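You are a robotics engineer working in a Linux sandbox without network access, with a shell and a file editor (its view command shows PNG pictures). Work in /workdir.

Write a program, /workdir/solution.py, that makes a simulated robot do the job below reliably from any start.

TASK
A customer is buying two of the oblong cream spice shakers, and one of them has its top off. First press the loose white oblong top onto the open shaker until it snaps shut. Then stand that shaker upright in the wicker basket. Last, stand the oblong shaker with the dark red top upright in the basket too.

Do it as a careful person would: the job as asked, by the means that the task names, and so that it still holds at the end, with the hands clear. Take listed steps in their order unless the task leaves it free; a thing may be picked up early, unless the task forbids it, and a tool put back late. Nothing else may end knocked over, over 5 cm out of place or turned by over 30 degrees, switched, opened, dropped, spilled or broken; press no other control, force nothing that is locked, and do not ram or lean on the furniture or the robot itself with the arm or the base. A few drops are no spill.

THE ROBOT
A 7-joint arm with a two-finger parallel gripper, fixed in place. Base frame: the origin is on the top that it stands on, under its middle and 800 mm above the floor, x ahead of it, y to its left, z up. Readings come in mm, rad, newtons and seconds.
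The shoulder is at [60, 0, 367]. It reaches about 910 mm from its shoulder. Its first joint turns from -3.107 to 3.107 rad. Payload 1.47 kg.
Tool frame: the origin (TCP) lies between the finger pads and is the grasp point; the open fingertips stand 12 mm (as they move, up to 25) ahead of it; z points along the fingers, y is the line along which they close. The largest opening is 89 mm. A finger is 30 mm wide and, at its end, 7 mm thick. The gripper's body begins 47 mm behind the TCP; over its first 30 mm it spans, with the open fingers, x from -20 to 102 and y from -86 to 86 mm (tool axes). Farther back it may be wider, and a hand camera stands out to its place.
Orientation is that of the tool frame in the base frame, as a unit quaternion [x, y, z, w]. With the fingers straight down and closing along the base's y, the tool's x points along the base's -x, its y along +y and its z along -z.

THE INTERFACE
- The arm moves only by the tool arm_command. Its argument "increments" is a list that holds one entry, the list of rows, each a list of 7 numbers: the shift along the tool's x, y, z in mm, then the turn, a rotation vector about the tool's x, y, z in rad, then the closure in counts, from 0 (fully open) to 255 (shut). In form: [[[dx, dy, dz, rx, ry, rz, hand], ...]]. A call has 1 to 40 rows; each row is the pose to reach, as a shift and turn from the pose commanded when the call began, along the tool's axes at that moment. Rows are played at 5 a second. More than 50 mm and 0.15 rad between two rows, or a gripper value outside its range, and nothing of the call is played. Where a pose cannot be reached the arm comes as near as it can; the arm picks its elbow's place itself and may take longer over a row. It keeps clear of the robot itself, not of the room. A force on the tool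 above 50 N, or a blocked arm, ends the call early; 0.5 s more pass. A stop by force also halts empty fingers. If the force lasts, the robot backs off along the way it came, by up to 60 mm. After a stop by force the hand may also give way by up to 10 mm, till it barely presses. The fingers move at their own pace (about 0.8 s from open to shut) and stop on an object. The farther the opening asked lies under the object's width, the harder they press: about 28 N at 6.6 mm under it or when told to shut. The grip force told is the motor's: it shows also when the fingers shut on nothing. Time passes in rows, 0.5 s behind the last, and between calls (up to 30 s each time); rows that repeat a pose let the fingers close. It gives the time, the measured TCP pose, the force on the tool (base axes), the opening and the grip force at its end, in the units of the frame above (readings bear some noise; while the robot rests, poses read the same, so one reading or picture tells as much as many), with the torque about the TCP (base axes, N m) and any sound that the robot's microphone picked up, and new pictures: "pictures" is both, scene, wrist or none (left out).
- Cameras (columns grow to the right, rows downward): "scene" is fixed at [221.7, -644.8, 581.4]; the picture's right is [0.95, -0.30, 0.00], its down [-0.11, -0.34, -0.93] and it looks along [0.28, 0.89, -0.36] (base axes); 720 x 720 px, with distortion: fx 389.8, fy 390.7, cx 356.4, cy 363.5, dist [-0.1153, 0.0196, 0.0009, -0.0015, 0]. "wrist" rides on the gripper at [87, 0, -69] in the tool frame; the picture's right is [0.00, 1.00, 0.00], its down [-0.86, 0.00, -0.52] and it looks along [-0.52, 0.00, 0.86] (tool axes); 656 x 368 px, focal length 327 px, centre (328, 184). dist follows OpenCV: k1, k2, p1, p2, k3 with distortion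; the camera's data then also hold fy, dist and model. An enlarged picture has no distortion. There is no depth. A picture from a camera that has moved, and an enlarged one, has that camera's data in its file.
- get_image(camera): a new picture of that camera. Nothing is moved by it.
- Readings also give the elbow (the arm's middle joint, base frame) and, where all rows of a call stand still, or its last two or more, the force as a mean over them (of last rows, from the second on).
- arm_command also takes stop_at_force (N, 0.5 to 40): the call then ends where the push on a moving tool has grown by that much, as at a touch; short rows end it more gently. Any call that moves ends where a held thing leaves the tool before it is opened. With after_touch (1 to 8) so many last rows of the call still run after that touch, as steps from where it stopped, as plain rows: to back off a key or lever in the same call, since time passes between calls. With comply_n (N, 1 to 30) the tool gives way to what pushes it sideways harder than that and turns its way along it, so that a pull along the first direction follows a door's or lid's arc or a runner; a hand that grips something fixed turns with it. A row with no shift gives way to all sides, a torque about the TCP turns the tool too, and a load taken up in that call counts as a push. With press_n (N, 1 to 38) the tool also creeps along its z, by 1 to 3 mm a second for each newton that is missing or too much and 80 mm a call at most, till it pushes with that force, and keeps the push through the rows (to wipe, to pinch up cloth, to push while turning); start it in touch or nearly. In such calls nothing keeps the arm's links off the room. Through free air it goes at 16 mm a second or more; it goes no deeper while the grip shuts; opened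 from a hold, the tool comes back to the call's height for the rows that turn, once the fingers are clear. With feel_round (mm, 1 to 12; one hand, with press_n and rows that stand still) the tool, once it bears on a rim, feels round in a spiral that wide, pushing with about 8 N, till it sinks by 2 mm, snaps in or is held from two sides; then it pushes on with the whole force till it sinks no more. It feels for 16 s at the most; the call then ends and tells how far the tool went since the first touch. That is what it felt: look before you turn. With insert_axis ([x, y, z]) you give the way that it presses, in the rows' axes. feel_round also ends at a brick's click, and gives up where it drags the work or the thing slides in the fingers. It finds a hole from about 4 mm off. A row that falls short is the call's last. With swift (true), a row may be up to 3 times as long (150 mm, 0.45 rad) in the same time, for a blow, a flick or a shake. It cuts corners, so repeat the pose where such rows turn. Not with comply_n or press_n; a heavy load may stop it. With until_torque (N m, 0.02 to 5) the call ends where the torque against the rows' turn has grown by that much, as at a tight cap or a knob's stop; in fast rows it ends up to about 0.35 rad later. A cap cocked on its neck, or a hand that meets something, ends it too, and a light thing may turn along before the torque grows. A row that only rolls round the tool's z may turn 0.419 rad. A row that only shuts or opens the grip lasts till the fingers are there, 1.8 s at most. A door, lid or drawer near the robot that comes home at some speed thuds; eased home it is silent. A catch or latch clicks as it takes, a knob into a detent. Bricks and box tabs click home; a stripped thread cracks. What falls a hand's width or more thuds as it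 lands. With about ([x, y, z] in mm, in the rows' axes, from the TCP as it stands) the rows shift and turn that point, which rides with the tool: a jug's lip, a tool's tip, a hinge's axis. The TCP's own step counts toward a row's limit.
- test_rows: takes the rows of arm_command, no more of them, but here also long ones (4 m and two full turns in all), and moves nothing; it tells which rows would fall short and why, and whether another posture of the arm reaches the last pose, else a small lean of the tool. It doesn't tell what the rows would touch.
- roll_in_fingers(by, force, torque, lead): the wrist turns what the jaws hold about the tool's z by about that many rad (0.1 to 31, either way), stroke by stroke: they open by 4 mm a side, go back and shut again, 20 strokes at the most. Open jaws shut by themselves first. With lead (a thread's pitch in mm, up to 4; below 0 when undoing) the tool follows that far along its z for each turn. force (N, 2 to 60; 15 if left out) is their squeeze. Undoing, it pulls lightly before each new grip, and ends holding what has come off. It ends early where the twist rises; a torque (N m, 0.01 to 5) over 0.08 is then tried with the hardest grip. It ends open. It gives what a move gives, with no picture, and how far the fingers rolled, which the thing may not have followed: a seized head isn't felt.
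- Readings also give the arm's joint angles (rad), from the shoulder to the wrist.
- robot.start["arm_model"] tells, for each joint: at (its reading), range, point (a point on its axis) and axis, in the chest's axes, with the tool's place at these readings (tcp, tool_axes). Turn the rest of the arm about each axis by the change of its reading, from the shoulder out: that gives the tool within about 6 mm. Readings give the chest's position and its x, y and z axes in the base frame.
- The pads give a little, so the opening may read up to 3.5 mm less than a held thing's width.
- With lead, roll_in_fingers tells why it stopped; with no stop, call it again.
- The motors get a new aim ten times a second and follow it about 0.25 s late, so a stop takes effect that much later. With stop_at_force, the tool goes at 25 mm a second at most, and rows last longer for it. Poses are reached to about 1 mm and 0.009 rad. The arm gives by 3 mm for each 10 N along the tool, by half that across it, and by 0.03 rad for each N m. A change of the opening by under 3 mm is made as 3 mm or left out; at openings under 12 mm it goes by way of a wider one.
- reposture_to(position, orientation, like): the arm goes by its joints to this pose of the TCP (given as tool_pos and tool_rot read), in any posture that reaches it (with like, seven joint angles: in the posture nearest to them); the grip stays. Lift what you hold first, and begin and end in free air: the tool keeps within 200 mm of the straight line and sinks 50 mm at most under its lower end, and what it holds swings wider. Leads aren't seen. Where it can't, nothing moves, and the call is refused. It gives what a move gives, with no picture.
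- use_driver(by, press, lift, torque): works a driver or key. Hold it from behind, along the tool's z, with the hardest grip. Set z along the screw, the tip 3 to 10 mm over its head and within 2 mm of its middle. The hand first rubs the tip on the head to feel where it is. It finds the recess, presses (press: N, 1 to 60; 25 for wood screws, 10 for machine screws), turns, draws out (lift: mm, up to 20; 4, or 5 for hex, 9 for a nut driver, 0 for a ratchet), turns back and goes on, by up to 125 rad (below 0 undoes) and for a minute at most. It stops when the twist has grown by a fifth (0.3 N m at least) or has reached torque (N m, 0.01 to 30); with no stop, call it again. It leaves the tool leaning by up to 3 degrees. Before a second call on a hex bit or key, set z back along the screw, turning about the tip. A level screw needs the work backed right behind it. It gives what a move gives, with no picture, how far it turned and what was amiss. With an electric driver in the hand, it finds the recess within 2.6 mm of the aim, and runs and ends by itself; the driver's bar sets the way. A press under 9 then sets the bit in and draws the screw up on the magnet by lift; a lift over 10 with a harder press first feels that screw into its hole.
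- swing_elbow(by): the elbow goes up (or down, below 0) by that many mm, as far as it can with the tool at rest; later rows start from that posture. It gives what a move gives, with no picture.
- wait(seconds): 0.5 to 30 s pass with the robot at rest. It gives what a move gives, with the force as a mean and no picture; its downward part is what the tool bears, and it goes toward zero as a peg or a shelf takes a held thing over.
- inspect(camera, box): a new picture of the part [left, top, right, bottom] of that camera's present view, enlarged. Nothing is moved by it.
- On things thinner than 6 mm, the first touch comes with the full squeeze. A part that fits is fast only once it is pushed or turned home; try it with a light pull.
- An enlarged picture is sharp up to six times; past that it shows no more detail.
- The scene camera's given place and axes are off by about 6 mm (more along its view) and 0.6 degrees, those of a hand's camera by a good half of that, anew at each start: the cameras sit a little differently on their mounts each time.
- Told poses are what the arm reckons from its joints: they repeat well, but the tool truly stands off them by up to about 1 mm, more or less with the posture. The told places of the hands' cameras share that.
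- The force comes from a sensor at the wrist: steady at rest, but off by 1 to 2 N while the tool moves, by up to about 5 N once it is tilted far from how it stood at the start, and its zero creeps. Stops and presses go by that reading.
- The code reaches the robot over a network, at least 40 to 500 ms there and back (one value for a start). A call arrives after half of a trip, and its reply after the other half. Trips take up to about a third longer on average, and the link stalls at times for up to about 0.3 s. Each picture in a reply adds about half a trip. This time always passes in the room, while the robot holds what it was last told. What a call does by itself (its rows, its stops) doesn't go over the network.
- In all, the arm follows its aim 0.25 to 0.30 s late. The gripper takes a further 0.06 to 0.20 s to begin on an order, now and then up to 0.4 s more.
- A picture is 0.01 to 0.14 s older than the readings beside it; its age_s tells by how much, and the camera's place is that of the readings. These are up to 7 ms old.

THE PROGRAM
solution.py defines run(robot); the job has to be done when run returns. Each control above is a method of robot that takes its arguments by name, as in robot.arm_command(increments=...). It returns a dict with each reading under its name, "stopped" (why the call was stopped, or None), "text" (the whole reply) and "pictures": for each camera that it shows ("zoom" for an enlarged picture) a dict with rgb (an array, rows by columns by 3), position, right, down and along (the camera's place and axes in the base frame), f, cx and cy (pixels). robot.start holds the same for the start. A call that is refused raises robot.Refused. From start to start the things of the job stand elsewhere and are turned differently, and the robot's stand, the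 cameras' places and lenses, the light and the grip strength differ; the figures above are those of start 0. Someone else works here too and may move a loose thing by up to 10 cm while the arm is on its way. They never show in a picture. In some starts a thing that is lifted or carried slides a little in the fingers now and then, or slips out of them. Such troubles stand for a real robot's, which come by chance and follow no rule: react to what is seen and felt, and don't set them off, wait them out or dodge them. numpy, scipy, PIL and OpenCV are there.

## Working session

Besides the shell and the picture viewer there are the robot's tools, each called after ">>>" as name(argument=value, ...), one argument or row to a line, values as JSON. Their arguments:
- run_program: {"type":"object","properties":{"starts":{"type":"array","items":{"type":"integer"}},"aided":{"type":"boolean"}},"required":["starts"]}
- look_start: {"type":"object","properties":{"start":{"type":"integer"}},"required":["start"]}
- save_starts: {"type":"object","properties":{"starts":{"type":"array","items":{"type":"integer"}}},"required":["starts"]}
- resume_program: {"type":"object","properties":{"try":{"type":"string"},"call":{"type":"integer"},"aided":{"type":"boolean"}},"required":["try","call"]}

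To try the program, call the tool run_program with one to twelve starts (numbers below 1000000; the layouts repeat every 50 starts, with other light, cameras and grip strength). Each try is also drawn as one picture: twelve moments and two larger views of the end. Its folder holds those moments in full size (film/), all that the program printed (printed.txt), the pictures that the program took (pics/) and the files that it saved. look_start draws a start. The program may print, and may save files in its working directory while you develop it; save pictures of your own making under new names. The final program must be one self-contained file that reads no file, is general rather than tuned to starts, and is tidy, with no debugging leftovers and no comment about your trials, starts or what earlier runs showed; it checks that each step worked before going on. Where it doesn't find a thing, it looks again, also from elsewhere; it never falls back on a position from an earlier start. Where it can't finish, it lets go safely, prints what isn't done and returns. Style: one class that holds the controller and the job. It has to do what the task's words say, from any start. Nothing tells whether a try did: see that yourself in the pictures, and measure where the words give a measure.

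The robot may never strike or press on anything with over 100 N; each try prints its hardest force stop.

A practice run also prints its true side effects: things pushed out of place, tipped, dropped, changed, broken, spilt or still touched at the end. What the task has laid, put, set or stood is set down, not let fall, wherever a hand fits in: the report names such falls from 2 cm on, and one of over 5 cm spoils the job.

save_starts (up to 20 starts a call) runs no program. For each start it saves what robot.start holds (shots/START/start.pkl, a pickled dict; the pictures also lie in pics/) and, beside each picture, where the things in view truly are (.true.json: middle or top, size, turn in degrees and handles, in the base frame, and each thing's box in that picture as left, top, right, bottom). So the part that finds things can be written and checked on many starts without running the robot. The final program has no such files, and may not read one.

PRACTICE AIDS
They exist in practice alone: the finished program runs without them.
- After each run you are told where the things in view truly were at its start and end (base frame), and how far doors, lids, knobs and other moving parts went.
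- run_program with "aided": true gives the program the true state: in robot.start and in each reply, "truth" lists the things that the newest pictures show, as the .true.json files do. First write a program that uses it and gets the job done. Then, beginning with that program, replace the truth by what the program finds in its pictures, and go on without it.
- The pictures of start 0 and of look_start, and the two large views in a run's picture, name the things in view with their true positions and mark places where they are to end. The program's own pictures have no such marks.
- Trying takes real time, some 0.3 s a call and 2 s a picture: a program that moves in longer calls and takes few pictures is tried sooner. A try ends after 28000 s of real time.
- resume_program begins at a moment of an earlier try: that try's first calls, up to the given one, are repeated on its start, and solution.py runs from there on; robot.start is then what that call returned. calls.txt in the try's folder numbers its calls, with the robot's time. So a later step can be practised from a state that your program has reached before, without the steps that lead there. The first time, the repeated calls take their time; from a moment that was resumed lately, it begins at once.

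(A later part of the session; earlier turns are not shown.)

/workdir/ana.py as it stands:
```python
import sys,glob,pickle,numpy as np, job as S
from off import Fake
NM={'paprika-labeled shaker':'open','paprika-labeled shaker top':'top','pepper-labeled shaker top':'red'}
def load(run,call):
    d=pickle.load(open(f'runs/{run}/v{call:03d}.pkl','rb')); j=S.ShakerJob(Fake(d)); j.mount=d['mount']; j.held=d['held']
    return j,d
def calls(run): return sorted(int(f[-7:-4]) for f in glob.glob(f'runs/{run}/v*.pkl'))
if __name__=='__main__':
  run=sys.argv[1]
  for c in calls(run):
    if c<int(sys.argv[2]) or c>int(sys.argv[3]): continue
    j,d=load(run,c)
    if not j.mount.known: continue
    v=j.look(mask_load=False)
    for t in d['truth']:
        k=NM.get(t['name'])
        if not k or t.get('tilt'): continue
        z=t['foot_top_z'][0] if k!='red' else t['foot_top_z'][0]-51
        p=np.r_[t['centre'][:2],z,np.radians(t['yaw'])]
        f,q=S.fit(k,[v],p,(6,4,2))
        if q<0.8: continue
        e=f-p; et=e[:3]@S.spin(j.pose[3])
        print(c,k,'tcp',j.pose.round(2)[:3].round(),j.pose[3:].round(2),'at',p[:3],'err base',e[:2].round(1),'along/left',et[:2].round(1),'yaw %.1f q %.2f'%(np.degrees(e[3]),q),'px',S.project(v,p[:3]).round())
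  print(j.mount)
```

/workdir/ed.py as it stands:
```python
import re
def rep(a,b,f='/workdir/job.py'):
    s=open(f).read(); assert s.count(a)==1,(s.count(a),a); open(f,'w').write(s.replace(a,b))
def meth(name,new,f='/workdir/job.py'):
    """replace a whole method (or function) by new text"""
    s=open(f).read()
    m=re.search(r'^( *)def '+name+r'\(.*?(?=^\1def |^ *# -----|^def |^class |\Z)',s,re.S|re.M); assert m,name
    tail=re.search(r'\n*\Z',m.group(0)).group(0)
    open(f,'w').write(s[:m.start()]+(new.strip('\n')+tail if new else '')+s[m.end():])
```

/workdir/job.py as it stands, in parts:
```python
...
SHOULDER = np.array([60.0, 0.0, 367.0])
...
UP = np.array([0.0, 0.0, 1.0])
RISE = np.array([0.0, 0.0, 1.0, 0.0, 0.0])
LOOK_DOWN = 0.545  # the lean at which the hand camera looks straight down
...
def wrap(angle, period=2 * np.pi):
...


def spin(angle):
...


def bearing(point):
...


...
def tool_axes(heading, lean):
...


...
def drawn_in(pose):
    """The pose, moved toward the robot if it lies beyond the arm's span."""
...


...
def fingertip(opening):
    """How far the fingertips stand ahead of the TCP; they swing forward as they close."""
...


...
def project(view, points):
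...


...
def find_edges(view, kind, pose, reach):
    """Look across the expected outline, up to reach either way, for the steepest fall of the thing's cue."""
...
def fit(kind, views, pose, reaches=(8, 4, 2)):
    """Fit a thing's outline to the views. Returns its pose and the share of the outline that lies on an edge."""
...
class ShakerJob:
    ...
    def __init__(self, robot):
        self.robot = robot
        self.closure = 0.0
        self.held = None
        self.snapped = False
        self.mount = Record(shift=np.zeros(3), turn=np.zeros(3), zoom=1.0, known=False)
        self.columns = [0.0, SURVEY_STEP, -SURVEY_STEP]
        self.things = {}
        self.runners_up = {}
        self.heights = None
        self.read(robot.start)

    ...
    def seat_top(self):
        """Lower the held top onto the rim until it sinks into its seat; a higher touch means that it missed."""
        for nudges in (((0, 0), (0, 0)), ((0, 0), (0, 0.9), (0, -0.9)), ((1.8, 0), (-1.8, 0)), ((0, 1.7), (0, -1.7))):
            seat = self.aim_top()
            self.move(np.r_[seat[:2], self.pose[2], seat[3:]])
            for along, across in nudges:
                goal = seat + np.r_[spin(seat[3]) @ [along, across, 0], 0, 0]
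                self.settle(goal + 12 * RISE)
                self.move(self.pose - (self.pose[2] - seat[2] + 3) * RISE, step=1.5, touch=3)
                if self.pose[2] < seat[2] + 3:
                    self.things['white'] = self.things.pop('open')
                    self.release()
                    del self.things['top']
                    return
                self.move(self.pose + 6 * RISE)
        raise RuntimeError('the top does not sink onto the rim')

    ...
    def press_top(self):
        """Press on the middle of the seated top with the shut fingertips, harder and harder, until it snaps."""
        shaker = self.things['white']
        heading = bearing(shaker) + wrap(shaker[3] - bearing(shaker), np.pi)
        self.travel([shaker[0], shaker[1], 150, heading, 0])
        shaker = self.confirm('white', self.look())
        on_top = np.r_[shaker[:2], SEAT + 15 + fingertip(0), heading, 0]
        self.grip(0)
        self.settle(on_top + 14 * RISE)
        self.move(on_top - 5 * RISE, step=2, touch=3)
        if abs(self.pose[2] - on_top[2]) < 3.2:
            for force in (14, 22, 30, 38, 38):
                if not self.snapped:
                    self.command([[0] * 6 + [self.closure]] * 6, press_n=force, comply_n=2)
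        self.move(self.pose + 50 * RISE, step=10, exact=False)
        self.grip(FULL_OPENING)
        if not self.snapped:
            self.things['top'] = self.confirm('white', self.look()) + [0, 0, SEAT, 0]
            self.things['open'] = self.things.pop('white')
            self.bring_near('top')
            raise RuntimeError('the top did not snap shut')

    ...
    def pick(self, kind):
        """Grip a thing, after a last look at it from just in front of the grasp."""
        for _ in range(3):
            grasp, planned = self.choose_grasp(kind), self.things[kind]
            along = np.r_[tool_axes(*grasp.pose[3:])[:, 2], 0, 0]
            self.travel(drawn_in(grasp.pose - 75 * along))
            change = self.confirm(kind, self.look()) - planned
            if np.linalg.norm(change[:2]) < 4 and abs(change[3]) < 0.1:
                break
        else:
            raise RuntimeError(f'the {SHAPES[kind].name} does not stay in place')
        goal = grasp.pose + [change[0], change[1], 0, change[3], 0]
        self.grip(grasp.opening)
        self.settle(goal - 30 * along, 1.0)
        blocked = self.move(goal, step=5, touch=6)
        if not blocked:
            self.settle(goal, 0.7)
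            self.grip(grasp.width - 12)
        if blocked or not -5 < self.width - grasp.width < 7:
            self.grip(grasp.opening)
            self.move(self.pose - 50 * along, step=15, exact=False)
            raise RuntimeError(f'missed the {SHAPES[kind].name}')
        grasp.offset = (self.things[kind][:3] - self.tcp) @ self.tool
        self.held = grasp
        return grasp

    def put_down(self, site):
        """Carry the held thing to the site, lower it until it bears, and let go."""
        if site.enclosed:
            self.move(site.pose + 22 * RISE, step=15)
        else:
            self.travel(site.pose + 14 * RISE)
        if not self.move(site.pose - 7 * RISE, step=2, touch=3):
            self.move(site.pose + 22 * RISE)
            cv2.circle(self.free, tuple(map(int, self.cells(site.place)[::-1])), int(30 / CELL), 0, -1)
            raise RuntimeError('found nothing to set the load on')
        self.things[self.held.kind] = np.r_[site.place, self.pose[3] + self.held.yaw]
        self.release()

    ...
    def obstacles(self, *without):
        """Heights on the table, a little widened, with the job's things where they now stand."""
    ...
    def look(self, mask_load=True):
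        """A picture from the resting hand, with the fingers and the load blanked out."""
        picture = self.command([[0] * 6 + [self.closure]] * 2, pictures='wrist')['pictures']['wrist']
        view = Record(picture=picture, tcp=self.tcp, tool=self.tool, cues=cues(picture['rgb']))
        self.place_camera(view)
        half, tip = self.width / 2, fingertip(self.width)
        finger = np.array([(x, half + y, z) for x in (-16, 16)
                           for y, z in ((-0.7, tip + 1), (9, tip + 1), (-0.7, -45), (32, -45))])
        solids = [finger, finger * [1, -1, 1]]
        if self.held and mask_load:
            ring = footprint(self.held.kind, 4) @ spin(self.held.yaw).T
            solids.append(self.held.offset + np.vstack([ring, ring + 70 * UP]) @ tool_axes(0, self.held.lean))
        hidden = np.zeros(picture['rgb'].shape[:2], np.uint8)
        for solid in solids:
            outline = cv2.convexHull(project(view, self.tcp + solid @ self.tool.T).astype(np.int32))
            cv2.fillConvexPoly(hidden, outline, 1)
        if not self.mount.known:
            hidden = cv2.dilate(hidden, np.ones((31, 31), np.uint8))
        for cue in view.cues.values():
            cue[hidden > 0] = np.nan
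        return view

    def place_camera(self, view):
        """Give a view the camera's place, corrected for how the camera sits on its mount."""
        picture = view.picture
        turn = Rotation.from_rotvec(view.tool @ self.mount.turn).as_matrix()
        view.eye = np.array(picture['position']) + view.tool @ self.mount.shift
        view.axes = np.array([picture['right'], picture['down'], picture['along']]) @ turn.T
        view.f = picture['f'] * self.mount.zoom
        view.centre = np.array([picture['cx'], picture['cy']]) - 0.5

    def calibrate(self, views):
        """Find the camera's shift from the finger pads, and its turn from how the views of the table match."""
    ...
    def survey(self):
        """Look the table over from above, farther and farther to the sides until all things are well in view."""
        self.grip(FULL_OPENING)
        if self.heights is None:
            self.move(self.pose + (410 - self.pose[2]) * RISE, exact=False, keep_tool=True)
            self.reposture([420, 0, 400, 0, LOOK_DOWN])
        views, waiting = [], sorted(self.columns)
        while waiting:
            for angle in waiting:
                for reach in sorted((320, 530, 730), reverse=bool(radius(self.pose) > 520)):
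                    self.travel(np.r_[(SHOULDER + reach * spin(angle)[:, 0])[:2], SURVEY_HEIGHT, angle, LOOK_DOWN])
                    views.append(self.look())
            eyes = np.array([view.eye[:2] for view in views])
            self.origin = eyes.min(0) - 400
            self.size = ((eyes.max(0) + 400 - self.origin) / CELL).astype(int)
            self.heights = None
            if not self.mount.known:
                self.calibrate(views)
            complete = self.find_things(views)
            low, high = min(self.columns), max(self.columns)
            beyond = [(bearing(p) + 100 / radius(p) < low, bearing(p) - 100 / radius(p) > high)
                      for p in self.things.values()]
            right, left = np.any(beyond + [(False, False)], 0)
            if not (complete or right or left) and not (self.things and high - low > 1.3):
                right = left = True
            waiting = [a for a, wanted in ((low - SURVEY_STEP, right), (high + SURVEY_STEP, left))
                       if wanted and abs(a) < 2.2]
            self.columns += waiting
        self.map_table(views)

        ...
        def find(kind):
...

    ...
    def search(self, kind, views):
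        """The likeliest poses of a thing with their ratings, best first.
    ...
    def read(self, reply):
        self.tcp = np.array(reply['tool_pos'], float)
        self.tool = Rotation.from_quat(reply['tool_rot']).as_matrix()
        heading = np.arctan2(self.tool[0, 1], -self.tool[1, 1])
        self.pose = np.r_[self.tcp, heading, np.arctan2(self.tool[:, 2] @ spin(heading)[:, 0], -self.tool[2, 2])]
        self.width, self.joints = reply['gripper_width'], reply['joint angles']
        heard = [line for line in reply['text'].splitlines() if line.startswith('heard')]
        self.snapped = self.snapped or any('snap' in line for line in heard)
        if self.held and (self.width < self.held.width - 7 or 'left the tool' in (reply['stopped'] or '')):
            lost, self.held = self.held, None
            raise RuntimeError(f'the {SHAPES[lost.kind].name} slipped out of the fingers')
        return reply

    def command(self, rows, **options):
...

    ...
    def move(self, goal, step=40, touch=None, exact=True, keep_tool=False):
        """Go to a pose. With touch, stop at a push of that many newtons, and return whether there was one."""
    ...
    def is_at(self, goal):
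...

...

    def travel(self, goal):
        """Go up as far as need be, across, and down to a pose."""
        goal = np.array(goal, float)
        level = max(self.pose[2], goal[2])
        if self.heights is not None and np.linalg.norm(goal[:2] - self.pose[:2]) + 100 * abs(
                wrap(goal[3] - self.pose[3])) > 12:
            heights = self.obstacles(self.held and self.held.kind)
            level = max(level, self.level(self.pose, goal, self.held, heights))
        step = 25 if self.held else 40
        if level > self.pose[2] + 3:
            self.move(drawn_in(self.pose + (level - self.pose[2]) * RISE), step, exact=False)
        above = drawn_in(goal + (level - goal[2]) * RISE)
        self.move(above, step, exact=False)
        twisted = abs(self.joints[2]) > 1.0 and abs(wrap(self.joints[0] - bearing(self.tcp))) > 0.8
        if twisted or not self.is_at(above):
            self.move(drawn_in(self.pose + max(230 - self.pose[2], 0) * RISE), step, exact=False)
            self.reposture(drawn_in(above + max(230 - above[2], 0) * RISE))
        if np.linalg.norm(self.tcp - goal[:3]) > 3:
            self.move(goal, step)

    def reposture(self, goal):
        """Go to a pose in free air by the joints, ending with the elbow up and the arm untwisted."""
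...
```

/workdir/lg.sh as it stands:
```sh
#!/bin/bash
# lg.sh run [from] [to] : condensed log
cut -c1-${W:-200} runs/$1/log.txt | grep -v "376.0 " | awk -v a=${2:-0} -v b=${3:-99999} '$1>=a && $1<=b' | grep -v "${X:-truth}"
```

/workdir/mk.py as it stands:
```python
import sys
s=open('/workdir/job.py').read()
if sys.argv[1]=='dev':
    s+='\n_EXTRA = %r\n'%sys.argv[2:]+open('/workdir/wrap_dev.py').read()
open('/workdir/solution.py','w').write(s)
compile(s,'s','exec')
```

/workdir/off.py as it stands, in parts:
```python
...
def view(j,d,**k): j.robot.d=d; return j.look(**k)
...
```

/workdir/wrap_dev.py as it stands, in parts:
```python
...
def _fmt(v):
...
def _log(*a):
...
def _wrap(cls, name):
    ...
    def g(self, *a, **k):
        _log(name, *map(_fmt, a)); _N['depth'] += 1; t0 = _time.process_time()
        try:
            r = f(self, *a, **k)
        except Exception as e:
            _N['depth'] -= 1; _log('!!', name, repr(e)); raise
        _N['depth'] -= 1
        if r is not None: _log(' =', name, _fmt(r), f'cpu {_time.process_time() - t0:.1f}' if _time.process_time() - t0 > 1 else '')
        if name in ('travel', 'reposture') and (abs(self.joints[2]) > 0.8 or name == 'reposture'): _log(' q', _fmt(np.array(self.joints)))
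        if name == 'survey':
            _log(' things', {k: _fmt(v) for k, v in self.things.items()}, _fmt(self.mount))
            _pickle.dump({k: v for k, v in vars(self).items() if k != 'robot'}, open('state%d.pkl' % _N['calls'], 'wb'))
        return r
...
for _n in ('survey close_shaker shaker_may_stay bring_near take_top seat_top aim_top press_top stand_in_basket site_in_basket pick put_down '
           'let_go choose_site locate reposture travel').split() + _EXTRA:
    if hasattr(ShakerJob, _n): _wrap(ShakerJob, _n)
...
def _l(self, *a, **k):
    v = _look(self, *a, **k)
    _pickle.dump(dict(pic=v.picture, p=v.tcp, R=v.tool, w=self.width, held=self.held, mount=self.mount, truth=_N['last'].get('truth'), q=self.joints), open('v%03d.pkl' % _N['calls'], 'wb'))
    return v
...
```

View /workdir/view/a.png

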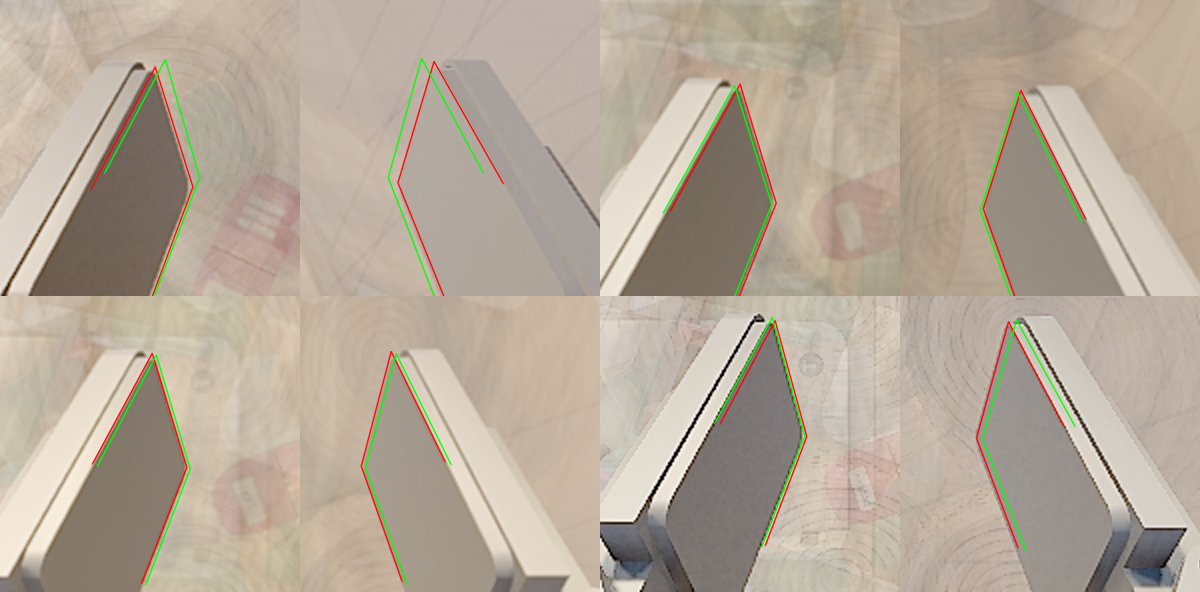

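```bash
cd /workdir && cat > truecal2.py <<'EOF'
import sys; from ana import *
from scipy.optimize import least_squares
def truecal(run,maxv=70):
    E=[]
    cs=calls(run); known=[c for c in cs if load(run,c)[1]['mount'].known]; m0=load(run,known[0])[1]['mount']
    for c in cs[:maxv]:
        j,d=load(run,c); j.mount=m0; v=j.look(mask_load=False)
        for t in d['truth']:
            k=NM.get(t['name'])
            if not k or t.get('tilt'): continue
            z=t['foot_top_z'][0] if k!='red' else t['foot_top_z'][0]-51
            if k=='top' and 45<z<62: k='white'; z=round(z-51.5)
            p=np.r_[t['centre'][:2],z,np.radians(t['yaw'])]
            f,q=S.fit(k,[v],p,(6,4,2))
            if q>0.9: E.append((S.find_edges(v,k,f,2),p,j,c,k))
    def res(x,mask,split=False):
        x=x*mask; out=[]
        for e,p,j,c,k in E:
            j.mount=S.Record(shift=x[:3],turn=x[3:6]*.01,zoom=1+x[6]*.01,known=True); j.place_camera(e.view)
            px=S.project(e.view,p[:3]+x[9:12]+e.points@S.spin(p[3]).T); u=(px-e.view.centre)/327
            px=e.view.centre+327*u*(1+x[8]*.01*(u**2).sum(1,keepdims=True))
            out.append((((px-e.pixels)*e.across).sum(1)+x[7])*e.weight)
        return out if split else np.concatenate(out)
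    x0=np.r_[m0.shift,m0.turn*100,0,0,0,0,0,0]
    for name,mask in (('base',[1]*6+[0,1,0,0,0,0]),('k1+f',[1]*6+[1,1,1,0,0,0]),('world',[1]*6+[0,1,0,1,1,1]),('all',[1]*12)):
        r=least_squares(res,x0,loss='soft_l1',args=(np.array(mask),))
        print(run,name,(r.x*mask).round(2),'rms %.2f'%np.sqrt(np.mean(r.fun**2)),'med %.2f'%np.median([np.sqrt(np.mean(o**2)) for o in res(r.x,np.array(mask),True)]))
np.set_printoptions(suppress=True,linewidth=200)
for run in sys.argv[1:]: truecal(run)
EOF
python3 truecal2.py 015_start30 015_start6 015_start22 015_start13
```

```text
015_start30 base [-1.7   0.77  0.63  0.92  1.01  1.13 -0.    0.23  0.    0.    0.    0.  ] rms 1.33 med 1.06
015_start30 k1+f [-0.89  0.71 -0.45  0.89  0.94  1.13  0.72  0.24 -0.56  0.    0.    0.  ] rms 1.31 med 1.01
015_start30 world [-4.04  0.41  4.51  0.42  0.57  0.96 -0.    0.25  0.   -0.58 -2.61 -4.17] rms 0.73 med 0.56
015_start30 all [-3.47  0.39  3.88  0.4   0.52  0.96  0.62  0.24 -0.64 -0.53 -2.61 -4.21] rms 0.70 med 0.54
015_start6 base [-0.33  1.16  7.42  0.98  0.41 -0.74  0.    0.44  0.    0.    0.    0.  ] rms 0.75 med 0.52
015_start6 k1+f [ 0.26  1.19  6.4   0.99  0.42 -0.73  0.5   0.46 -0.21  0.    0.    0.  ] rms 0.73 med 0.51
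015_start6 world [-0.13  1.47  7.    0.91  0.48 -0.72  0.    0.45  0.    0.29 -0.54  0.3 ] rms 0.67 med 0.46
015_start6 all [ 0.45  1.48  6.06  0.9   0.48 -0.73  0.57  0.47 -0.33  0.3  -0.58  0.16] rms 0.66 med 0.45
015_start22 base [-6.2   0.54 -4.65  0.84 -0.8   0.09 -0.    0.01  0.    0.    0.    0.  ] rms 0.90 med 0.45
015_start22 k1+f [-5.38  0.41 -5.81  0.8  -0.85  0.05  0.66  0.03 -0.35  0.    0.    0.  ] rms 0.88 med 0.45
015_start22 world [-4.98  0.5  -4.8   0.84 -0.67  0.13 -0.    0.04 -0.    1.49  0.2   0.34] rms 0.63 med 0.37
015_start22 all [-4.34  0.45 -5.61  0.83 -0.72  0.11  0.58  0.05 -0.43  1.48  0.21  0.27] rms 0.61 med 0.36
015_start13 base [ 1.87  2.32 -0.66 -0.05 -0.06  0.28  0.    0.2   0.    0.    0.    0.  ] rms 0.51 med 0.40
015_start13 k1+f [ 1.93  2.27 -0.77 -0.08 -0.06  0.27  0.15  0.2  -0.3   0.    0.    0.  ] rms 0.51 med 0.42
015_start13 world [ 1.97  1.96 -0.9  -0.03 -0.08  0.25  0.    0.2  -0.   -0.14  0.37  0.25] rms 0.50 med 0.40
015_start13 all [ 2.03  1.92 -1.03 -0.06 -0.08  0.25  0.16  0.2  -0.29 -0.15  0.36  0.22] rms 0.50 med 0.37
```

```bash
cd /workdir && python3 - <<'EOF'
from ana import *
np.set_printoptions(suppress=True,linewidth=200,precision=2)
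for run in ('015_start6','014_start3'):
    for c in calls(run)[9:]:
        j,d=load(run,c)
        if abs(d['q'][2])>0.3 or abs(d['q'][4])>0.5: print(run,c,j.pose,np.array(d['q']))
EOF
grep -B3 -A1 " q \[" runs/015_start22/log.txt | cut -c1-150 | sed -n 6,40p;  X=zzz W=200 ./lg.sh 015_start22 21 34 | grep -v "travel\|choose_site"
```

```text
015_start6 67 [757.5  -64.2   99.3    1.57  -0.01] [-0.28  1.16  0.39  0.94 -0.41  1.1  -1.5 ]
015_start6 114 [749.4   80.2  145.7   -1.06   0.  ] [ 0.38  1.08 -0.5   1.    0.48  1.16  0.97]
015_start6 124 [516.4  -32.8  171.5   -1.61  -0.  ] [ 0.83  0.34 -0.91  2.27  0.41  0.7   1.23]
015_start6 133 [435.7  -27.9  296.2   -0.08   0.55] [ 0.74 -0.88 -0.89  2.8  -1.16  0.68  0.81]
015_start6 154 [433.3  -29.5  172.5   -1.58  -0.  ] [-0.38 -0.03  0.31  2.58  0.02  0.58  1.49]
  21   32.6     truth SH=[860.0, -107.0, 30.0] 26.0deg; BK=[580.0, -36.0, 41.0] -109.0deg; TOP=[840.0, 20.0, 8.0] -90.0deg
  21   32.6  things {'basket': '[581.4 -40.9 0.00 1.17]', 'red': '[270.4 20.1 0.00 1.57]', 'open': '[860.3 -107.9 0.00 0.45]', 'top': '[840.5 19.1 0.00 1.57]'} {shift=[-4.10 0.80 -6.50], turn=[0.01 -0
  21   32.6 close_shaker
  21   32.6   locate top
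  24   42.8       truth SH=[860.0, -107.0, 30.0] 26.0deg; BK=[580.0, -36.0, 41.0] -109.0deg; TOP=[840.0, 20.0, 8.0] -90.0deg
  24   42.8     fit top [840.5 19.1 0.00 1.57] -> [841.2 19.8 0.00 1.57] 89.9deg q=0.99
  24   42.8   locate open
  26   45.2       truth SH=[860.0, -107.0, 30.0] 26.0deg; BK=[580.0, -36.0, 41.0] -109.0deg; TOP=[840.0, 20.0, 8.0] -90.0deg
  26   45.2     fit open [860.3 -107.9 0.00 0.45] -> [860.7 -107.3 0.00 0.45] 25.7deg q=0.99
  26   45.2   shaker_may_stay
  26   45.2    = shaker_may_stay False 
  26   45.2   bring_near open
  26   45.2     pick open
  29   50.3         truth SH=[814.0, -52.0, 30.0] 19.0deg; BK=[580.0, -36.0, 41.0] -109.0deg; TOP=[840.0, 20.0, 8.0] -90.0deg
  29   50.3       fit open [860.7 -107.3 0.00 0.45] -> [859.0 -106.4 0.00 0.42] 24.2deg q=0.12
  29   50.3     !! pick RuntimeError('the open shaker is not where it was')
  29   50.3   !! bring_near RuntimeError('the open shaker is not where it was')
  29   50.3 !! close_shaker RuntimeError('the open shaker is not where it was')
  29   50.3 let_go
  30   51.7 survey
  33   56.5     truth SH=[814.0, -52.0, 30.0] 19.0deg; BK=[580.0, -36.0, 41.0] -109.0deg
```

```bash
cd /workdir && python3 - <<'EOF'
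from ed import *
rep("""        self.columns = [0.0""","""        self.table_height = 0.0
        self.columns = [0.0""")
rep("""        self.tcp = np.array(reply['tool_pos'], float)
""","""        self.tcp = np.array(reply['tool_pos'], float) - self.table_height * UP
""")
rep("np.array(picture['position']) + view.tool @ self.mount.shift","np.array(picture['position']) + view.tool @ self.mount.shift - self.table_height * UP")
rep("""            if not self.mount.known:
                self.calibrate(views)
""","""            self.calibrate(views)
""")
rep("""        blocked = self.move(goal, step=5, touch=6)
        if not blocked:
""","""        if kind == 'top' and planned[2] == 0:
            blocked = self.move(goal - 6 * along, step=5, touch=6) or not self.feel_table()
        else:
            blocked = self.move(goal, step=5, touch=6)
        if not blocked:
""")
rep("""    def put_down(self, site):
""",'''    def feel_table(self):
        """Touch the table with the fingertips and count heights from there. Returns whether it was the table."""
        expected = fingertip(self.width) * np.cos(self.pose[4]) + 15 * np.sin(self.pose[4])
        touched = self.move(self.pose + (expected - 8 - self.pose[2]) * RISE, step=2, touch=3)
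        error = self.pose[2] - expected
        if not touched or error > 7:
            return False
        self.table_height += error
        self.move(self.pose + 4 * RISE, exact=False)
        return True

    def put_down(self, site):
''')
rep("if self.pose[2] < seat[2] + 3:","if self.pose[2] < seat[2] + 1.8:")
rep("site.pose - 7 * RISE, step=2","site.pose - 10 * RISE, step=2")
rep("""                    self.command([[0] * 6 + [self.closure]] * 6, press_n=force, comply_n=2)
""","""                    self.command([[0] * 6 + [self.closure]] * 6, press_n=force, comply_n=2)
            for force in (12, 2):
                self.command([[0] * 6 + [self.closure]] * 5, press_n=force, comply_n=2)
""")
rep("""            self.move(self.pose + (410 - self.pose[2]) * RISE, exact=False, keep_tool=True)
            self.reposture([420, 0, 400, 0, LOOK_DOWN])
""","""            self.unwind(0.0)
""")
meth('travel','''
    def travel(self, goal):
        """Go up as far as need be, across, and down to a pose."""
        goal, step = np.array(goal, float), 25 if self.held else 40
        if not self.held and abs(self.joints[2]) > 1.2 and abs(wrap(self.joints[0] - bearing(self.tcp))) > 1.0:
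            self.unwind(bearing(self.tcp))
        for retry in (True, False):
            level = max(self.pose[2], goal[2])
            way = np.linalg.norm(goal[:2] - self.pose[:2]) + 100 * abs(wrap(goal[3] - self.pose[3]))
            if self.heights is not None and way > 12:
                level = max(level, self.level(self.pose, goal, self.held, self.obstacles(self.held and self.held.kind)))
            if level > self.pose[2] + 3:
                self.move(drawn_in(self.pose + (level - self.pose[2]) * RISE), step, exact=False)
            above = drawn_in(goal + (level - goal[2]) * RISE)
            self.move(above, step, exact=not retry)
            if self.is_at(above):
                break
            self.unwind(bearing(self.tcp))
        if np.linalg.norm(self.tcp - goal[:3]) > 3:
            self.move(goal, step)
''')
meth('reposture','''
    def unwind(self, angle):
        """Rise, and go by the joints to a plain posture that faces this way, with the elbow up."""
        self.move(drawn_in(self.pose + (410 - self.pose[2]) * RISE), exact=False, keep_tool=True)
        place = np.r_[(SHOULDER + 380 * spin(angle)[:, 0])[:2], 400]
        turn = Rotation.from_matrix(tool_axes(angle, self.held.lean if self.held else LOOK_DOWN)).as_quat()
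        self.read(self.robot.reposture_to(position=place.tolist(), orientation=turn.tolist(),
                                          like=[float(angle), -0.6, 0, 2.6, 0, 0.6, 0]))
''')
s=open('wrap_dev.py').read()
s=s.replace("locate reposture travel","locate unwind travel feel_table").replace("""        if name in ('travel', 'reposture') and (abs(self.joints[2]) > 0.8 or name == 'reposture'): _log(' q', _fmt(np.array(self.joints)))
""","""        if name in ('travel', 'unwind') and abs(self.joints[2]) > 0.8: _log(' q', _fmt(np.array(self.joints)))
        if name == 'feel_table': _log(' table_height %.2f' % self.table_height)
""").replace("mount=self.mount,","mount=self.mount, th=self.table_height,")
open('wrap_dev.py','w').write(s)
EOF
sed -i "s/j.held=d\['held'\]/j.held=d['held']; j.table_height=d.get('th',0)/" ana.py; python3 mk.py dev
```

```text
(no output)
```

>>> run_program(
  starts=[13,30,24,27,28,1],
  aided=true,
)

```text
start 13: the program ran to its end; ended at 306 s after 164 calls; force stops 0; side effects: none; picture: runs/016_start13/film.png
truly, at the start (base frame, mm): paprika-labeled shaker middle [803.0, 156.0, 30.0], turned -122.0 degrees; wicker basket middle [568.0, -7.0, 41.0], turned 9.0 degrees; pepper-labeled shaker middle [270.0, 20.0, 30.0], turned -90.0 degrees; pepper-labeled shaker flap middle [270.0, -4.0, 65.0], turned to -0.0 degrees (shut 0.0, open 120.0); pepper-labeled shaker top middle [270.0, 20.0, 59.0], turned -90.0 degrees
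truly, at the end (base frame, mm): paprika-labeled shaker middle [608.0, -2.0, 37.0], turned 97.0 degrees; wicker basket middle [568.0, -7.0, 41.0], turned 9.0 degrees; pepper-labeled shaker middle [525.0, -13.0, 37.0], turned 98.0 degrees; pepper-labeled shaker flap middle [522.0, 11.0, 72.0], turned to -0.0 degrees (shut 0.0, open 120.0); pepper-labeled shaker top middle [525.0, -13.0, 66.0], turned 98.0 degrees; paprika-labeled shaker flap middle [611.0, -21.0, 72.0], turned to -0.0 degrees (shut 0.0, open 120.0); paprika-labeled shaker top middle [608.0, -2.0, 66.0], turned -83.0 degrees; coin middle [500.0, 160.0, 1.0], turned -90.0 degrees; coin middle [455.0, 160.0, 1.0], turned -20.0 degrees; scale power switch middle [598.0, 164.0, 22.0], slid to 0.0 (shut 0.0, open 8.0); sponge middle [360.0, 180.0, 16.0]; rubber stamp middle [460.0, 270.0, 39.0], turned 0.0 degrees; kitchen scale middle [665.0, 250.0, 9.0], turned 0.0 degrees; marker cap middle [449.0, 339.0, 10.0], turned 8.0 degrees; spray bottle middle [320.0, 350.0, 135.0], turned -80.0 degrees; spray bottle trigger middle [314.0, 386.0, 225.0], turned to -0.0 degrees (shut 0.0, open 20.0)
truly, parts that move: pepper-labeled shaker flap turns from 0 (shut) to 120 (open) degrees: -0 at the start, -0 to -0 on the way, -0 at the end; scale power switch slides from 0 (shut) to 8 (open) mm: 0 at the start, 0 to 0 on the way, 0 at the end; spray bottle trigger turns from 0 (shut) to 20 (open) degrees: -0 at the start, -0 to -0 on the way, -0 at the end; paprika-labeled shaker flap turns from 0 (shut) to 120 (open) degrees: -0 at the start, -0 to -0 on the way, -0 at the end; salt-labeled shaker flap turns from 0 (shut) to 120 (open) degrees: -0 at the start, -0 to -0 on the way, -0 at the end; kitchen scale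 tare button slides from 0 (shut) to 2 (open) mm: -0 at the start, -0 to -0 on the way, -0 at the end; cash box key turns from 0 (shut) to 90 (open) degrees: 0 at the start, 0 to 0 on the way, 0 at the end; dial turns from 0 (shut) to 355 (open) degrees: 0 at the start, 0 to 0 on the way, 0 at the end
Done.
calls 164 time 306.1

start 30: the program ran to its end; ended at 320 s after 170 calls; force stops 0; side effects: none; picture: runs/016_start30/film.png
truly, at the start (base frame, mm): paprika-labeled shaker middle [747.0, 482.0, 30.0], turned 98.0 degrees; wicker basket middle [469.0, 209.0, 41.0], turned 136.0 degrees; pepper-labeled shaker middle [247.0, 64.0, 30.0], turned -45.0 degrees; pepper-labeled shaker flap middle [264.0, 47.0, 65.0], turned to -0.0 degrees (shut 0.0, open 120.0); pepper-labeled shaker top middle [247.0, 64.0, 59.0], turned -45.0 degrees
truly, at the end (base frame, mm): paprika-labeled shaker middle [500.0, 179.0, 37.0], turned 46.0 degrees; wicker basket middle [469.0, 209.0, 41.0], turned 136.0 degrees; pepper-labeled shaker middle [437.0, 241.0, 37.0], turned 46.0 degrees; pepper-labeled shaker top middle [437.0, 241.0, 66.0], turned 46.0 degrees; pepper-labeled shaker flap middle [454.0, 258.0, 72.0], turned to -0.0 degrees (shut 0.0, open 120.0); paprika-labeled shaker flap middle [487.0, 165.0, 72.0], turned to -0.0 degrees (shut 0.0, open 120.0); paprika-labeled shaker top middle [500.0, 179.0, 66.0], turned -133.0 degrees; coin middle [311.0, 325.0, 1.0], turned -45.0 degrees; coin middle [279.0, 294.0, 1.0], turned 25.0 degrees; scale power switch middle [377.0, 398.0, 22.0], slid to 0.0 (shut 0.0, open 8.0); sponge middle [198.0, 240.0, 16.0]; rubber stamp middle [205.0, 375.0, 39.0], turned 45.0 degrees; kitchen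 scale tare button middle [464.0, 484.0, 19.0], slid to -0.0 (shut 0.0, open 2.0); kitchen scale middle [364.0, 506.0, 9.0], turned 45.0 degrees; marker cap middle [148.0, 416.0, 10.0], turned 53.0 degrees
truly, parts that move: pepper-labeled shaker flap turns from 0 (shut) to 120 (open) degrees: -0 at the start, -0 to -0 on the way, -0 at the end; paprika-labeled shaker flap turns from 0 (shut) to 120 (open) degrees: -0 at the start, -0 to -0 on the way, -0 at the end; salt-labeled shaker flap turns from 0 (shut) to 120 (open) degrees: -0 at the start, -0 to -0 on the way, -0 at the end; kitchen scale tare button slides from 0 (shut) to 2 (open) mm: -0 at the start, -0 to -0 on the way, -0 at the end; scale power switch slides from 0 (shut) to 8 (open) mm: 0 at the start, 0 to 0 on the way, 0 at the end
Done.
calls 170 time 320.2

start 24: the program ran to its end; ended at 302 s after 177 calls; force stops 0; side effects: none; picture: runs/016_start24/film.png
truly, at the start (base frame, mm): paprika-labeled shaker middle [827.0, 239.0, 30.0], turned -151.0 degrees; wicker basket middle [594.0, -47.0, 41.0], turned 166.0 degrees; pepper-labeled shaker middle [270.0, 20.0, 30.0], turned -90.0 degrees; pepper-labeled shaker flap middle [270.0, -4.0, 65.0], turned to -0.0 degrees (shut 0.0, open 120.0); pepper-labeled shaker top middle [270.0, 20.0, 59.0], turned -90.0 degrees
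truly, at the end (base frame, mm): paprika-labeled shaker middle [632.0, -59.0, 37.0], turned -105.0 degrees; wicker basket middle [594.0, -47.0, 41.0], turned 166.0 degrees; pepper-labeled shaker middle [551.0, -37.0, 37.0], turned -106.0 degrees; pepper-labeled shaker flap middle [545.0, -59.0, 72.0], turned to -0.0 degrees (shut 0.0, open 120.0); pepper-labeled shaker top middle [551.0, -37.0, 66.0], turned -106.0 degrees; paprika-labeled shaker flap middle [627.0, -77.0, 72.0], turned to -0.0 degrees (shut 0.0, open 120.0); paprika-labeled shaker top middle [632.0, -59.0, 66.0], turned -106.0 degrees; coin middle [500.0, 160.0, 1.0], turned -90.0 degrees; scale power switch middle [598.0, 164.0, 22.0], slid to 0.0 (shut 0.0, open 8.0); coin middle [455.0, 160.0, 1.0], turned -20.0 degrees; sponge middle [360.0, 180.0, 16.0]; kitchen scale tare button middle [720.0, 164.0, 19.0], slid to -0.0 (shut 0.0, open 2.0); rubber stamp middle [460.0, 270.0, 39.0], turned 0.0 degrees; kitchen scale middle [665.0, 250.0, 9.0], turned 0.0 degrees; marker cap middle [449.0, 339.0, 10.0], turned 8.0 degrees; spray bottle middle [320.0, 350.0, 135.0], turned -80.0 degrees
truly, parts that move: pepper-labeled shaker flap turns from 0 (shut) to 120 (open) degrees: -0 at the start, -0 to -0 on the way, -0 at the end; scale power switch slides from 0 (shut) to 8 (open) mm: 0 at the start, 0 to 0 on the way, 0 at the end; paprika-labeled shaker flap turns from 0 (shut) to 120 (open) degrees: -0 at the start, -0 to -0 on the way, -0 at the end; salt-labeled shaker flap turns from 0 (shut) to 120 (open) degrees: -0 at the start, -0 to -0 on the way, -0 at the end; kitchen scale tare button slides from 0 (shut) to 2 (open) mm: -0 at the start, -0 to -0 on the way, -0 at the end; cash box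 key turns from 0 (shut) to 90 (open) degrees: 0 at the start, 0 to 0 on the way, 0 at the end; dial turns from 0 (shut) to 355 (open) degrees: 0 at the start, 0 to 0 on the way, 0 at the end; cash box lid turns from 0 (shut) to 105 (open) degrees: -0 at the start, -0 to -0 on the way, -0 at the end
Done.
calls 177 time 301.5

start 27: the program ran to its end; ended at 279 s after 170 calls; force stops 0; side effects: none; picture: runs/016_start27/film.png
truly, at the start (base frame, mm): paprika-labeled shaker middle [833.0, -99.0, 30.0], turned 150.0 degrees; wicker basket middle [576.0, -44.0, 41.0], turned -161.0 degrees; pepper-labeled shaker middle [270.0, 20.0, 30.0], turned -90.0 degrees; spray bottle middle [320.0, 350.0, 135.0], turned -80.0 degrees; rubber stamp middle [460.0, 270.0, 39.0], turned 0.0 degrees; marker cap middle [449.0, 339.0, 10.0], turned 8.0 degrees; sponge middle [360.0, 180.0, 16.0]; coin middle [455.0, 160.0, 1.0], turned -20.0 degrees; coin middle [500.0, 160.0, 1.0], turned -90.0 degrees; scale power switch middle [598.0, 164.0, 22.0], slid to 0.0 (shut 0.0, open 8.0); marker pen middle [442.0, 390.0, 9.0], turned 8.0 degrees; kitchen scale middle [665.0, 250.0, 9.0], turned 0.0 degrees; cash box key middle [630.0, 457.0, 37.0], turned to 0.0 degrees (shut 0.0, open 90.0); pepper-labeled shaker top middle [270.0, 20.0, 59.0], turned -90.0 degrees; kitchen scale tare button middle [720.0, 164.0, 19.0], slid to -0.0 (shut 0.0, open 2.0); cash box lid middle [630.0, 547.0, 76.0], turned to -0.0 degrees (shut 0.0, open 105.0)
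truly, at the end (base frame, mm): paprika-labeled shaker middle [614.0, -33.0, 37.0], turned 107.0 degrees; wicker basket middle [576.0, -44.0, 41.0], turned -161.0 degrees; pepper-labeled shaker middle [533.0, -55.0, 37.0], turned 107.0 degrees; pepper-labeled shaker flap middle [526.0, -32.0, 72.0], turned to -0.0 degrees (shut 0.0, open 120.0); pepper-labeled shaker top middle [533.0, -55.0, 66.0], turned 107.0 degrees; paprika-labeled shaker flap middle [608.0, -15.0, 72.0], turned to -0.0 degrees (shut 0.0, open 120.0); paprika-labeled shaker top middle [614.0, -33.0, 66.0], turned 108.0 degrees; coin middle [500.0, 160.0, 1.0], turned -90.0 degrees; coin middle [455.0, 160.0, 1.0], turned -20.0 degrees; scale power switch middle [598.0, 164.0, 22.0], slid to 0.0 (shut 0.0, open 8.0); sponge middle [360.0, 180.0, 16.0]; kitchen scale tare button middle [720.0, 164.0, 19.0], slid to -0.0 (shut 0.0, open 2.0); rubber stamp middle [460.0, 270.0, 39.0], turned 0.0 degrees; kitchen scale middle [665.0, 250.0, 9.0], turned 0.0 degrees; marker cap middle [449.0, 339.0, 10.0], turned 8.0 degrees
truly, parts that move: scale power switch slides from 0 (shut) to 8 (open) mm: 0 at the start, 0 to 0 on the way, 0 at the end; cash box key turns from 0 (shut) to 90 (open) degrees: 0 at the start, 0 to 0 on the way, 0 at the end; kitchen scale tare button slides from 0 (shut) to 2 (open) mm: -0 at the start, -0 to -0 on the way, -0 at the end; cash box lid turns from 0 (shut) to 105 (open) degrees: -0 at the start, -0 to -0 on the way, -0 at the end; pepper-labeled shaker flap turns from 0 (shut) to 120 (open) degrees: -0 at the start, -0 to -0 on the way, -0 at the end; paprika-labeled shaker flap turns from 0 (shut) to 120 (open) degrees: -0 at the start, -0 to -0 on the way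, -0 at the end; salt-labeled shaker flap turns from 0 (shut) to 120 (open) degrees: -0 at the start, -0 to -0 on the way, -0 at the end; dial turns from 0 (shut) to 355 (open) degrees: 0 at the start, 0 to 0 on the way, 0 at the end
Done.
calls 170 time 279.1

start 28: the program ran to its end; ended at 611 s after 324 calls; force stops 0; side effects: none; picture: runs/016_start28/film.png
truly, at the start (base frame, mm): paprika-labeled shaker middle [772.0, -80.0, 30.0], turned 108.0 degrees; wicker basket middle [534.0, -51.0, 41.0], turned -162.0 degrees; pepper-labeled shaker middle [270.0, 20.0, 30.0], turned -90.0 degrees; pepper-labeled shaker flap middle [270.0, -4.0, 65.0], turned to -0.0 degrees (shut 0.0, open 120.0); pepper-labeled shaker top middle [270.0, 20.0, 59.0], turned -90.0 degrees; coin middle [455.0, 160.0, 1.0], turned -20.0 degrees; coin middle [500.0, 160.0, 1.0], turned -90.0 degrees; scale power switch middle [598.0, 164.0, 22.0], slid to 0.0 (shut 0.0, open 8.0); sponge middle [360.0, 180.0, 16.0]; rubber stamp middle [460.0, 270.0, 39.0], turned 0.0 degrees
truly, at the end (base frame, mm): paprika-labeled shaker middle [758.0, -79.0, 30.0], turned 105.0 degrees; wicker basket middle [534.0, -51.0, 41.0], turned -162.0 degrees; pepper-labeled shaker middle [270.0, 20.0, 30.0], turned -90.0 degrees; paprika-labeled shaker flap middle [756.0, 37.0, 14.0], turned to -0.0 degrees (shut 0.0, open 120.0); paprika-labeled shaker top middle [756.0, 56.0, 8.0], turned -90.0 degrees; salt-labeled shaker flap middle [916.0, 170.0, 65.0], turned to -0.0 degrees (shut 0.0, open 120.0); salt-labeled shaker top middle [915.0, 190.0, 59.0], turned -86.0 degrees; salt-labeled shaker middle [915.0, 190.0, 30.0], turned -86.0 degrees; kitchen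 scale middle [665.0, 250.0, 9.0], turned 0.0 degrees; coin middle [500.0, 160.0, 1.0], turned -90.0 degrees; dial middle [820.0, 390.0, 48.0], turned to 0.0 degrees (shut 0.0, open 355.0); coin middle [455.0, 160.0, 1.0], turned -20.0 degrees; kitchen timer middle [820.0, 390.0, 17.0], turned 0.0 degrees; serving bowl middle [1065.0, 210.0, 30.0], turned -90.0 degrees; rubber stamp middle [460.0, 270.0, 39.0], turned 0.0 degrees; custard bowl lid middle [960.0, 356.0, 6.0], turned 0.0 degrees
truly, parts that move: pepper-labeled shaker flap turns from 0 (shut) to 120 (open) degrees: -0 at the start, -0 to -0 on the way, -0 at the end; scale power switch slides from 0 (shut) to 8 (open) mm: 0 at the start, 0 to 0 on the way, 0 at the end; paprika-labeled shaker flap turns from 0 (shut) to 120 (open) degrees: -0 at the start, -0 to -0 on the way, -0 at the end; salt-labeled shaker flap turns from 0 (shut) to 120 (open) degrees: -0 at the start, -0 to -0 on the way, -0 at the end; kitchen scale tare button slides from 0 (shut) to 2 (open) mm: -0 at the start, -0 to -0 on the way, -0 at the end; cash box key turns from 0 (shut) to 90 (open) degrees: 0 at the start, 0 to 0 on the way, 0 at the end; dial turns from 0 (shut) to 355 (open) degrees: 0 at the start, 0 to 0 on the way, 0 at the end; cash box lid turns from 0 (shut) to 105 (open) degrees: -0 at the start, -0 to -0 on the way, -0 at the end
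Trouble: the rim or the held top is not where it should be
Trouble: the rim or the held top is not where it should be
Trouble: the rim or the held top is not where it should be
Trouble: the rim or the held top is not where it should be
Trouble: the rim or the held top is not where it should be
Trouble: the rim or the held top is not where it should be
Not done: press the white top onto the open shaker; stand the white-topped shaker in the basket; stand the red-topped shaker in the basket
calls 324 time 611.0

start 1: the program ran to its end; ended at 312 s after 168 calls; force stops 0; side effects: none; picture: runs/016_start1/film.png
truly, at the start (base frame, mm): paprika-labeled shaker middle [876.0, -88.0, 30.0], turned 89.0 degrees; wicker basket middle [476.0, -172.0, 41.0], turned 171.0 degrees; pepper-labeled shaker middle [220.0, -130.0, 30.0], turned -90.0 degrees; scale power switch middle [548.0, 14.0, 22.0], slid to 0.0 (shut 0.0, open 8.0); rubber stamp middle [410.0, 120.0, 39.0], turned 0.0 degrees; coin middle [450.0, 10.0, 1.0], turned -90.0 degrees; coin middle [405.0, 10.0, 1.0], turned -20.0 degrees; kitchen scale middle [615.0, 100.0, 9.0], turned 0.0 degrees; kitchen scale tare button middle [670.0, 14.0, 19.0], slid to -0.0 (shut 0.0, open 2.0); spray bottle middle [270.0, 200.0, 135.0], turned -80.0 degrees; sponge middle [310.0, 30.0, 16.0]; marker cap middle [399.0, 189.0, 10.0], turned 8.0 degrees; marker pen middle [392.0, 240.0, 9.0], turned 8.0 degrees; cash box key middle [580.0, 307.0, 37.0], turned to 0.0 degrees (shut 0.0, open 90.0); pepper-labeled shaker top middle [220.0, -130.0, 59.0], turned -90.0 degrees; pepper-labeled shaker flap middle [220.0, -154.0, 65.0], turned to -0.0 degrees (shut 0.0, open 120.0)
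truly, at the end (base frame, mm): paprika-labeled shaker middle [515.0, -180.0, 37.0], turned 81.0 degrees; wicker basket middle [476.0, -172.0, 41.0], turned 171.0 degrees; pepper-labeled shaker middle [432.0, -165.0, 37.0], turned -100.0 degrees; pepper-labeled shaker flap middle [428.0, -188.0, 72.0], turned to -0.0 degrees (shut 0.0, open 120.0); pepper-labeled shaker top middle [432.0, -165.0, 66.0], turned -100.0 degrees; paprika-labeled shaker flap middle [512.0, -198.0, 72.0], turned to -0.0 degrees (shut 0.0, open 120.0); paprika-labeled shaker top middle [515.0, -180.0, 66.0], turned -100.0 degrees; coin middle [405.0, 10.0, 1.0], turned -20.0 degrees; coin middle [450.0, 10.0, 1.0], turned -90.0 degrees; sponge middle [310.0, 30.0, 16.0]; scale power switch middle [548.0, 14.0, 22.0], slid to 0.0 (shut 0.0, open 8.0); rubber stamp middle [410.0, 120.0, 39.0], turned 0.0 degrees; kitchen scale tare button middle [670.0, 14.0, 19.0], slid to -0.0 (shut 0.0, open 2.0); kitchen scale middle [615.0, 100.0, 9.0], turned 0.0 degrees; spray bottle middle [270.0, 200.0, 135.0], turned -80.0 degrees; marker pen middle [392.0, 240.0, 9.0], turned 8.0 degrees
truly, parts that move: scale power switch slides from 0 (shut) to 8 (open) mm: 0 at the start, 0 to 0 on the way, 0 at the end; kitchen scale tare button slides from 0 (shut) to 2 (open) mm: -0 at the start, -0 to -0 on the way, -0 at the end; cash box key turns from 0 (shut) to 90 (open) degrees: 0 at the start, 0 to 0 on the way, 0 at the end; pepper-labeled shaker flap turns from 0 (shut) to 120 (open) degrees: -0 at the start, -0 to -0 on the way, -0 at the end; paprika-labeled shaker flap turns from 0 (shut) to 120 (open) degrees: -0 at the start, -0 to -0 on the way, -0 at the end; salt-labeled shaker flap turns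 from 0 (shut) to 120 (open) degrees: -0 at the start, -0 to -0 on the way, -0 at the end; dial turns from 0 (shut) to 355 (open) degrees: 0 at the start, 0 to 0 on the way, 0 at the end; spray bottle trigger turns from 0 (shut) to 20 (open) degrees: -0 at the start, -0 to -0 on the way, -0 at the end
Done.
calls 168 time 311.6
```

```bash
cd /workdir && cat > sm.py <<'EOF'
import sys,re,glob
for d in sorted(glob.glob('runs/%s_*'%sys.argv[1])):
    L=open(d+'/log.txt').read().splitlines(); o=[]; ctx=''
    for i,l in enumerate(L):
        t=l.split(None,2)[2] if len(l.split(None,2))>2 else l
        if t.startswith('table_height'): o.append('th'+t.split()[1])
        if t.startswith('= aim_top'): seat=float(t.split()[4]); ctx='seat'; o.append('aim(q%s,%s)'%tuple(re.findall(r'q=0?([\d.]+)',' '.join(L[i-2:i]))))
        if t.startswith('press_top'): ctx='press'
        if t.startswith(('stand_in','let_go','bring_near')): ctx=''
        if 'stop_at_force' in t and ctx:
            z=float(re.search(r'tcp \[[^,]*,[^,]*, ([^\]]*)',t).group(1))-float(o[[k for k,x in enumerate(o) if x.startswith('th')][-1]][2:]); o.append('%s%+.1f'%(ctx[0],z-(seat if ctx=='seat' else 91.3)))
        if 'heard' in t: o.append(t[t.index('heard')+7:][:14]+''.join(re.findall(r"press_n': (\d+)",t)))
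        if t.startswith('!!') and not L[i-1].split(None,2)[2].startswith('!!'): o.append('!%s:%s'%(l.split()[0],t[t.find("(")+2:][:30]))
        if t.startswith('bring_near'): o.append('>'+t.split()[1])
        if t.startswith('unwind') and int(l.split()[0])>0: o.append('UNW')
        if 'stopped in' in t and 'as much as was asked' not in t: o.append('STOP'+l.split()[0])
    qs=[(float(m.group(2)),m.group(1),l.split()[0]) for l in L for m in [re.search(r'fit (\w+) .*q=([\d.]+)',l)] if m]
    print(d[5:],' '.join(o[:int(sys.argv[2]) if len(sys.argv)>2 else 30]),'| lowq',sorted(qs)[:3])
EOF
python3 sm.py 016; X=zzz ./lg.sh 016_start28 45 62 | grep "fit\|truth"; grep -m2 "aim_top R" runs/016_start28/log.txt
```

```text
016_start1 >open >top th0.33 th0.73 aim(q.93,.99) s+0.2 p+0.1 snap30 UNW UNW | lowq [(0.71, 'basket', '123'), (0.77, 'basket', '132'), (0.77, 'basket', '140')]
016_start13 >open >top th-0.50 th-0.35 aim(q.98,.99) s+0.2 p+0.0 snap22 UNW | lowq [(0.79, 'basket', '121'), (0.8, 'basket', '107'), (0.8, 'basket', '136')]
016_start24 >open >top th0.20 th0.36 aim(q.99,.99) s+0.5 p+0.2 snap22 | lowq [(0.37, 'basket', '161'), (0.39, 'basket', '156'), (0.39, 'basket', '156')]
016_start27 >open >top th0.20 th0.29 aim(q.97,.98) s+0.0 p-0.1 snap22 UNW | lowq [(0.69, 'basket', '155'), (0.72, 'basket', '125'), (0.78, 'basket', '112')]
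016_start28 >open >top th0.16 th0.19 !84:the rim or the held top is not th2.19 !129:the rim or the held top is not th0.14 !176:the rim or the held top is not th0.31 !223:the rim or the held top is not th0.41 !268:the rim or the held top is not th0.63 !316:the rim or the held top is not | lowq [(0.44, 'top', '268'), (0.44, 'top', '84'), (0.45, 'top', '129')]
016_start30 >open >top th-5.12 th-4.58 aim(q.98,.98) s+0.6 p-0.0 snap22 UNW | lowq [(0.52, 'basket', '155'), (0.61, 'basket', '126'), (0.81, 'basket', '141')]
  47   88.4         truth SH=[758.0, -79.0, 30.0] 105.0deg; BK=[534.0, -51.0, 41.0] -162.0deg; TOP=[840.0, 20.0, 8.0] -90.0deg
  47   88.4       fit open [757.4 -79.3 0.00 -1.31] -> [757.6 -79.4 0.00 -1.31] -75.2deg q=1.00
  50   91.9           truth SH=[758.0, -79.0, 30.0] 105.0deg; BK=[534.0, -51.0, 41.0] -162.0deg; TOP=[840.0, 20.0, 8.0] -90.0deg
  50   91.9         fit top [839.9 19.5 0.00 1.57] -> [840.1 19.5 0.00 1.57] 89.9deg q=0.99
  84  143.1     !! aim_top RuntimeError('the rim or the held top is not where it should be')
 129  231.8     !! aim_top RuntimeError('the rim or the held top is not where it should be')
```

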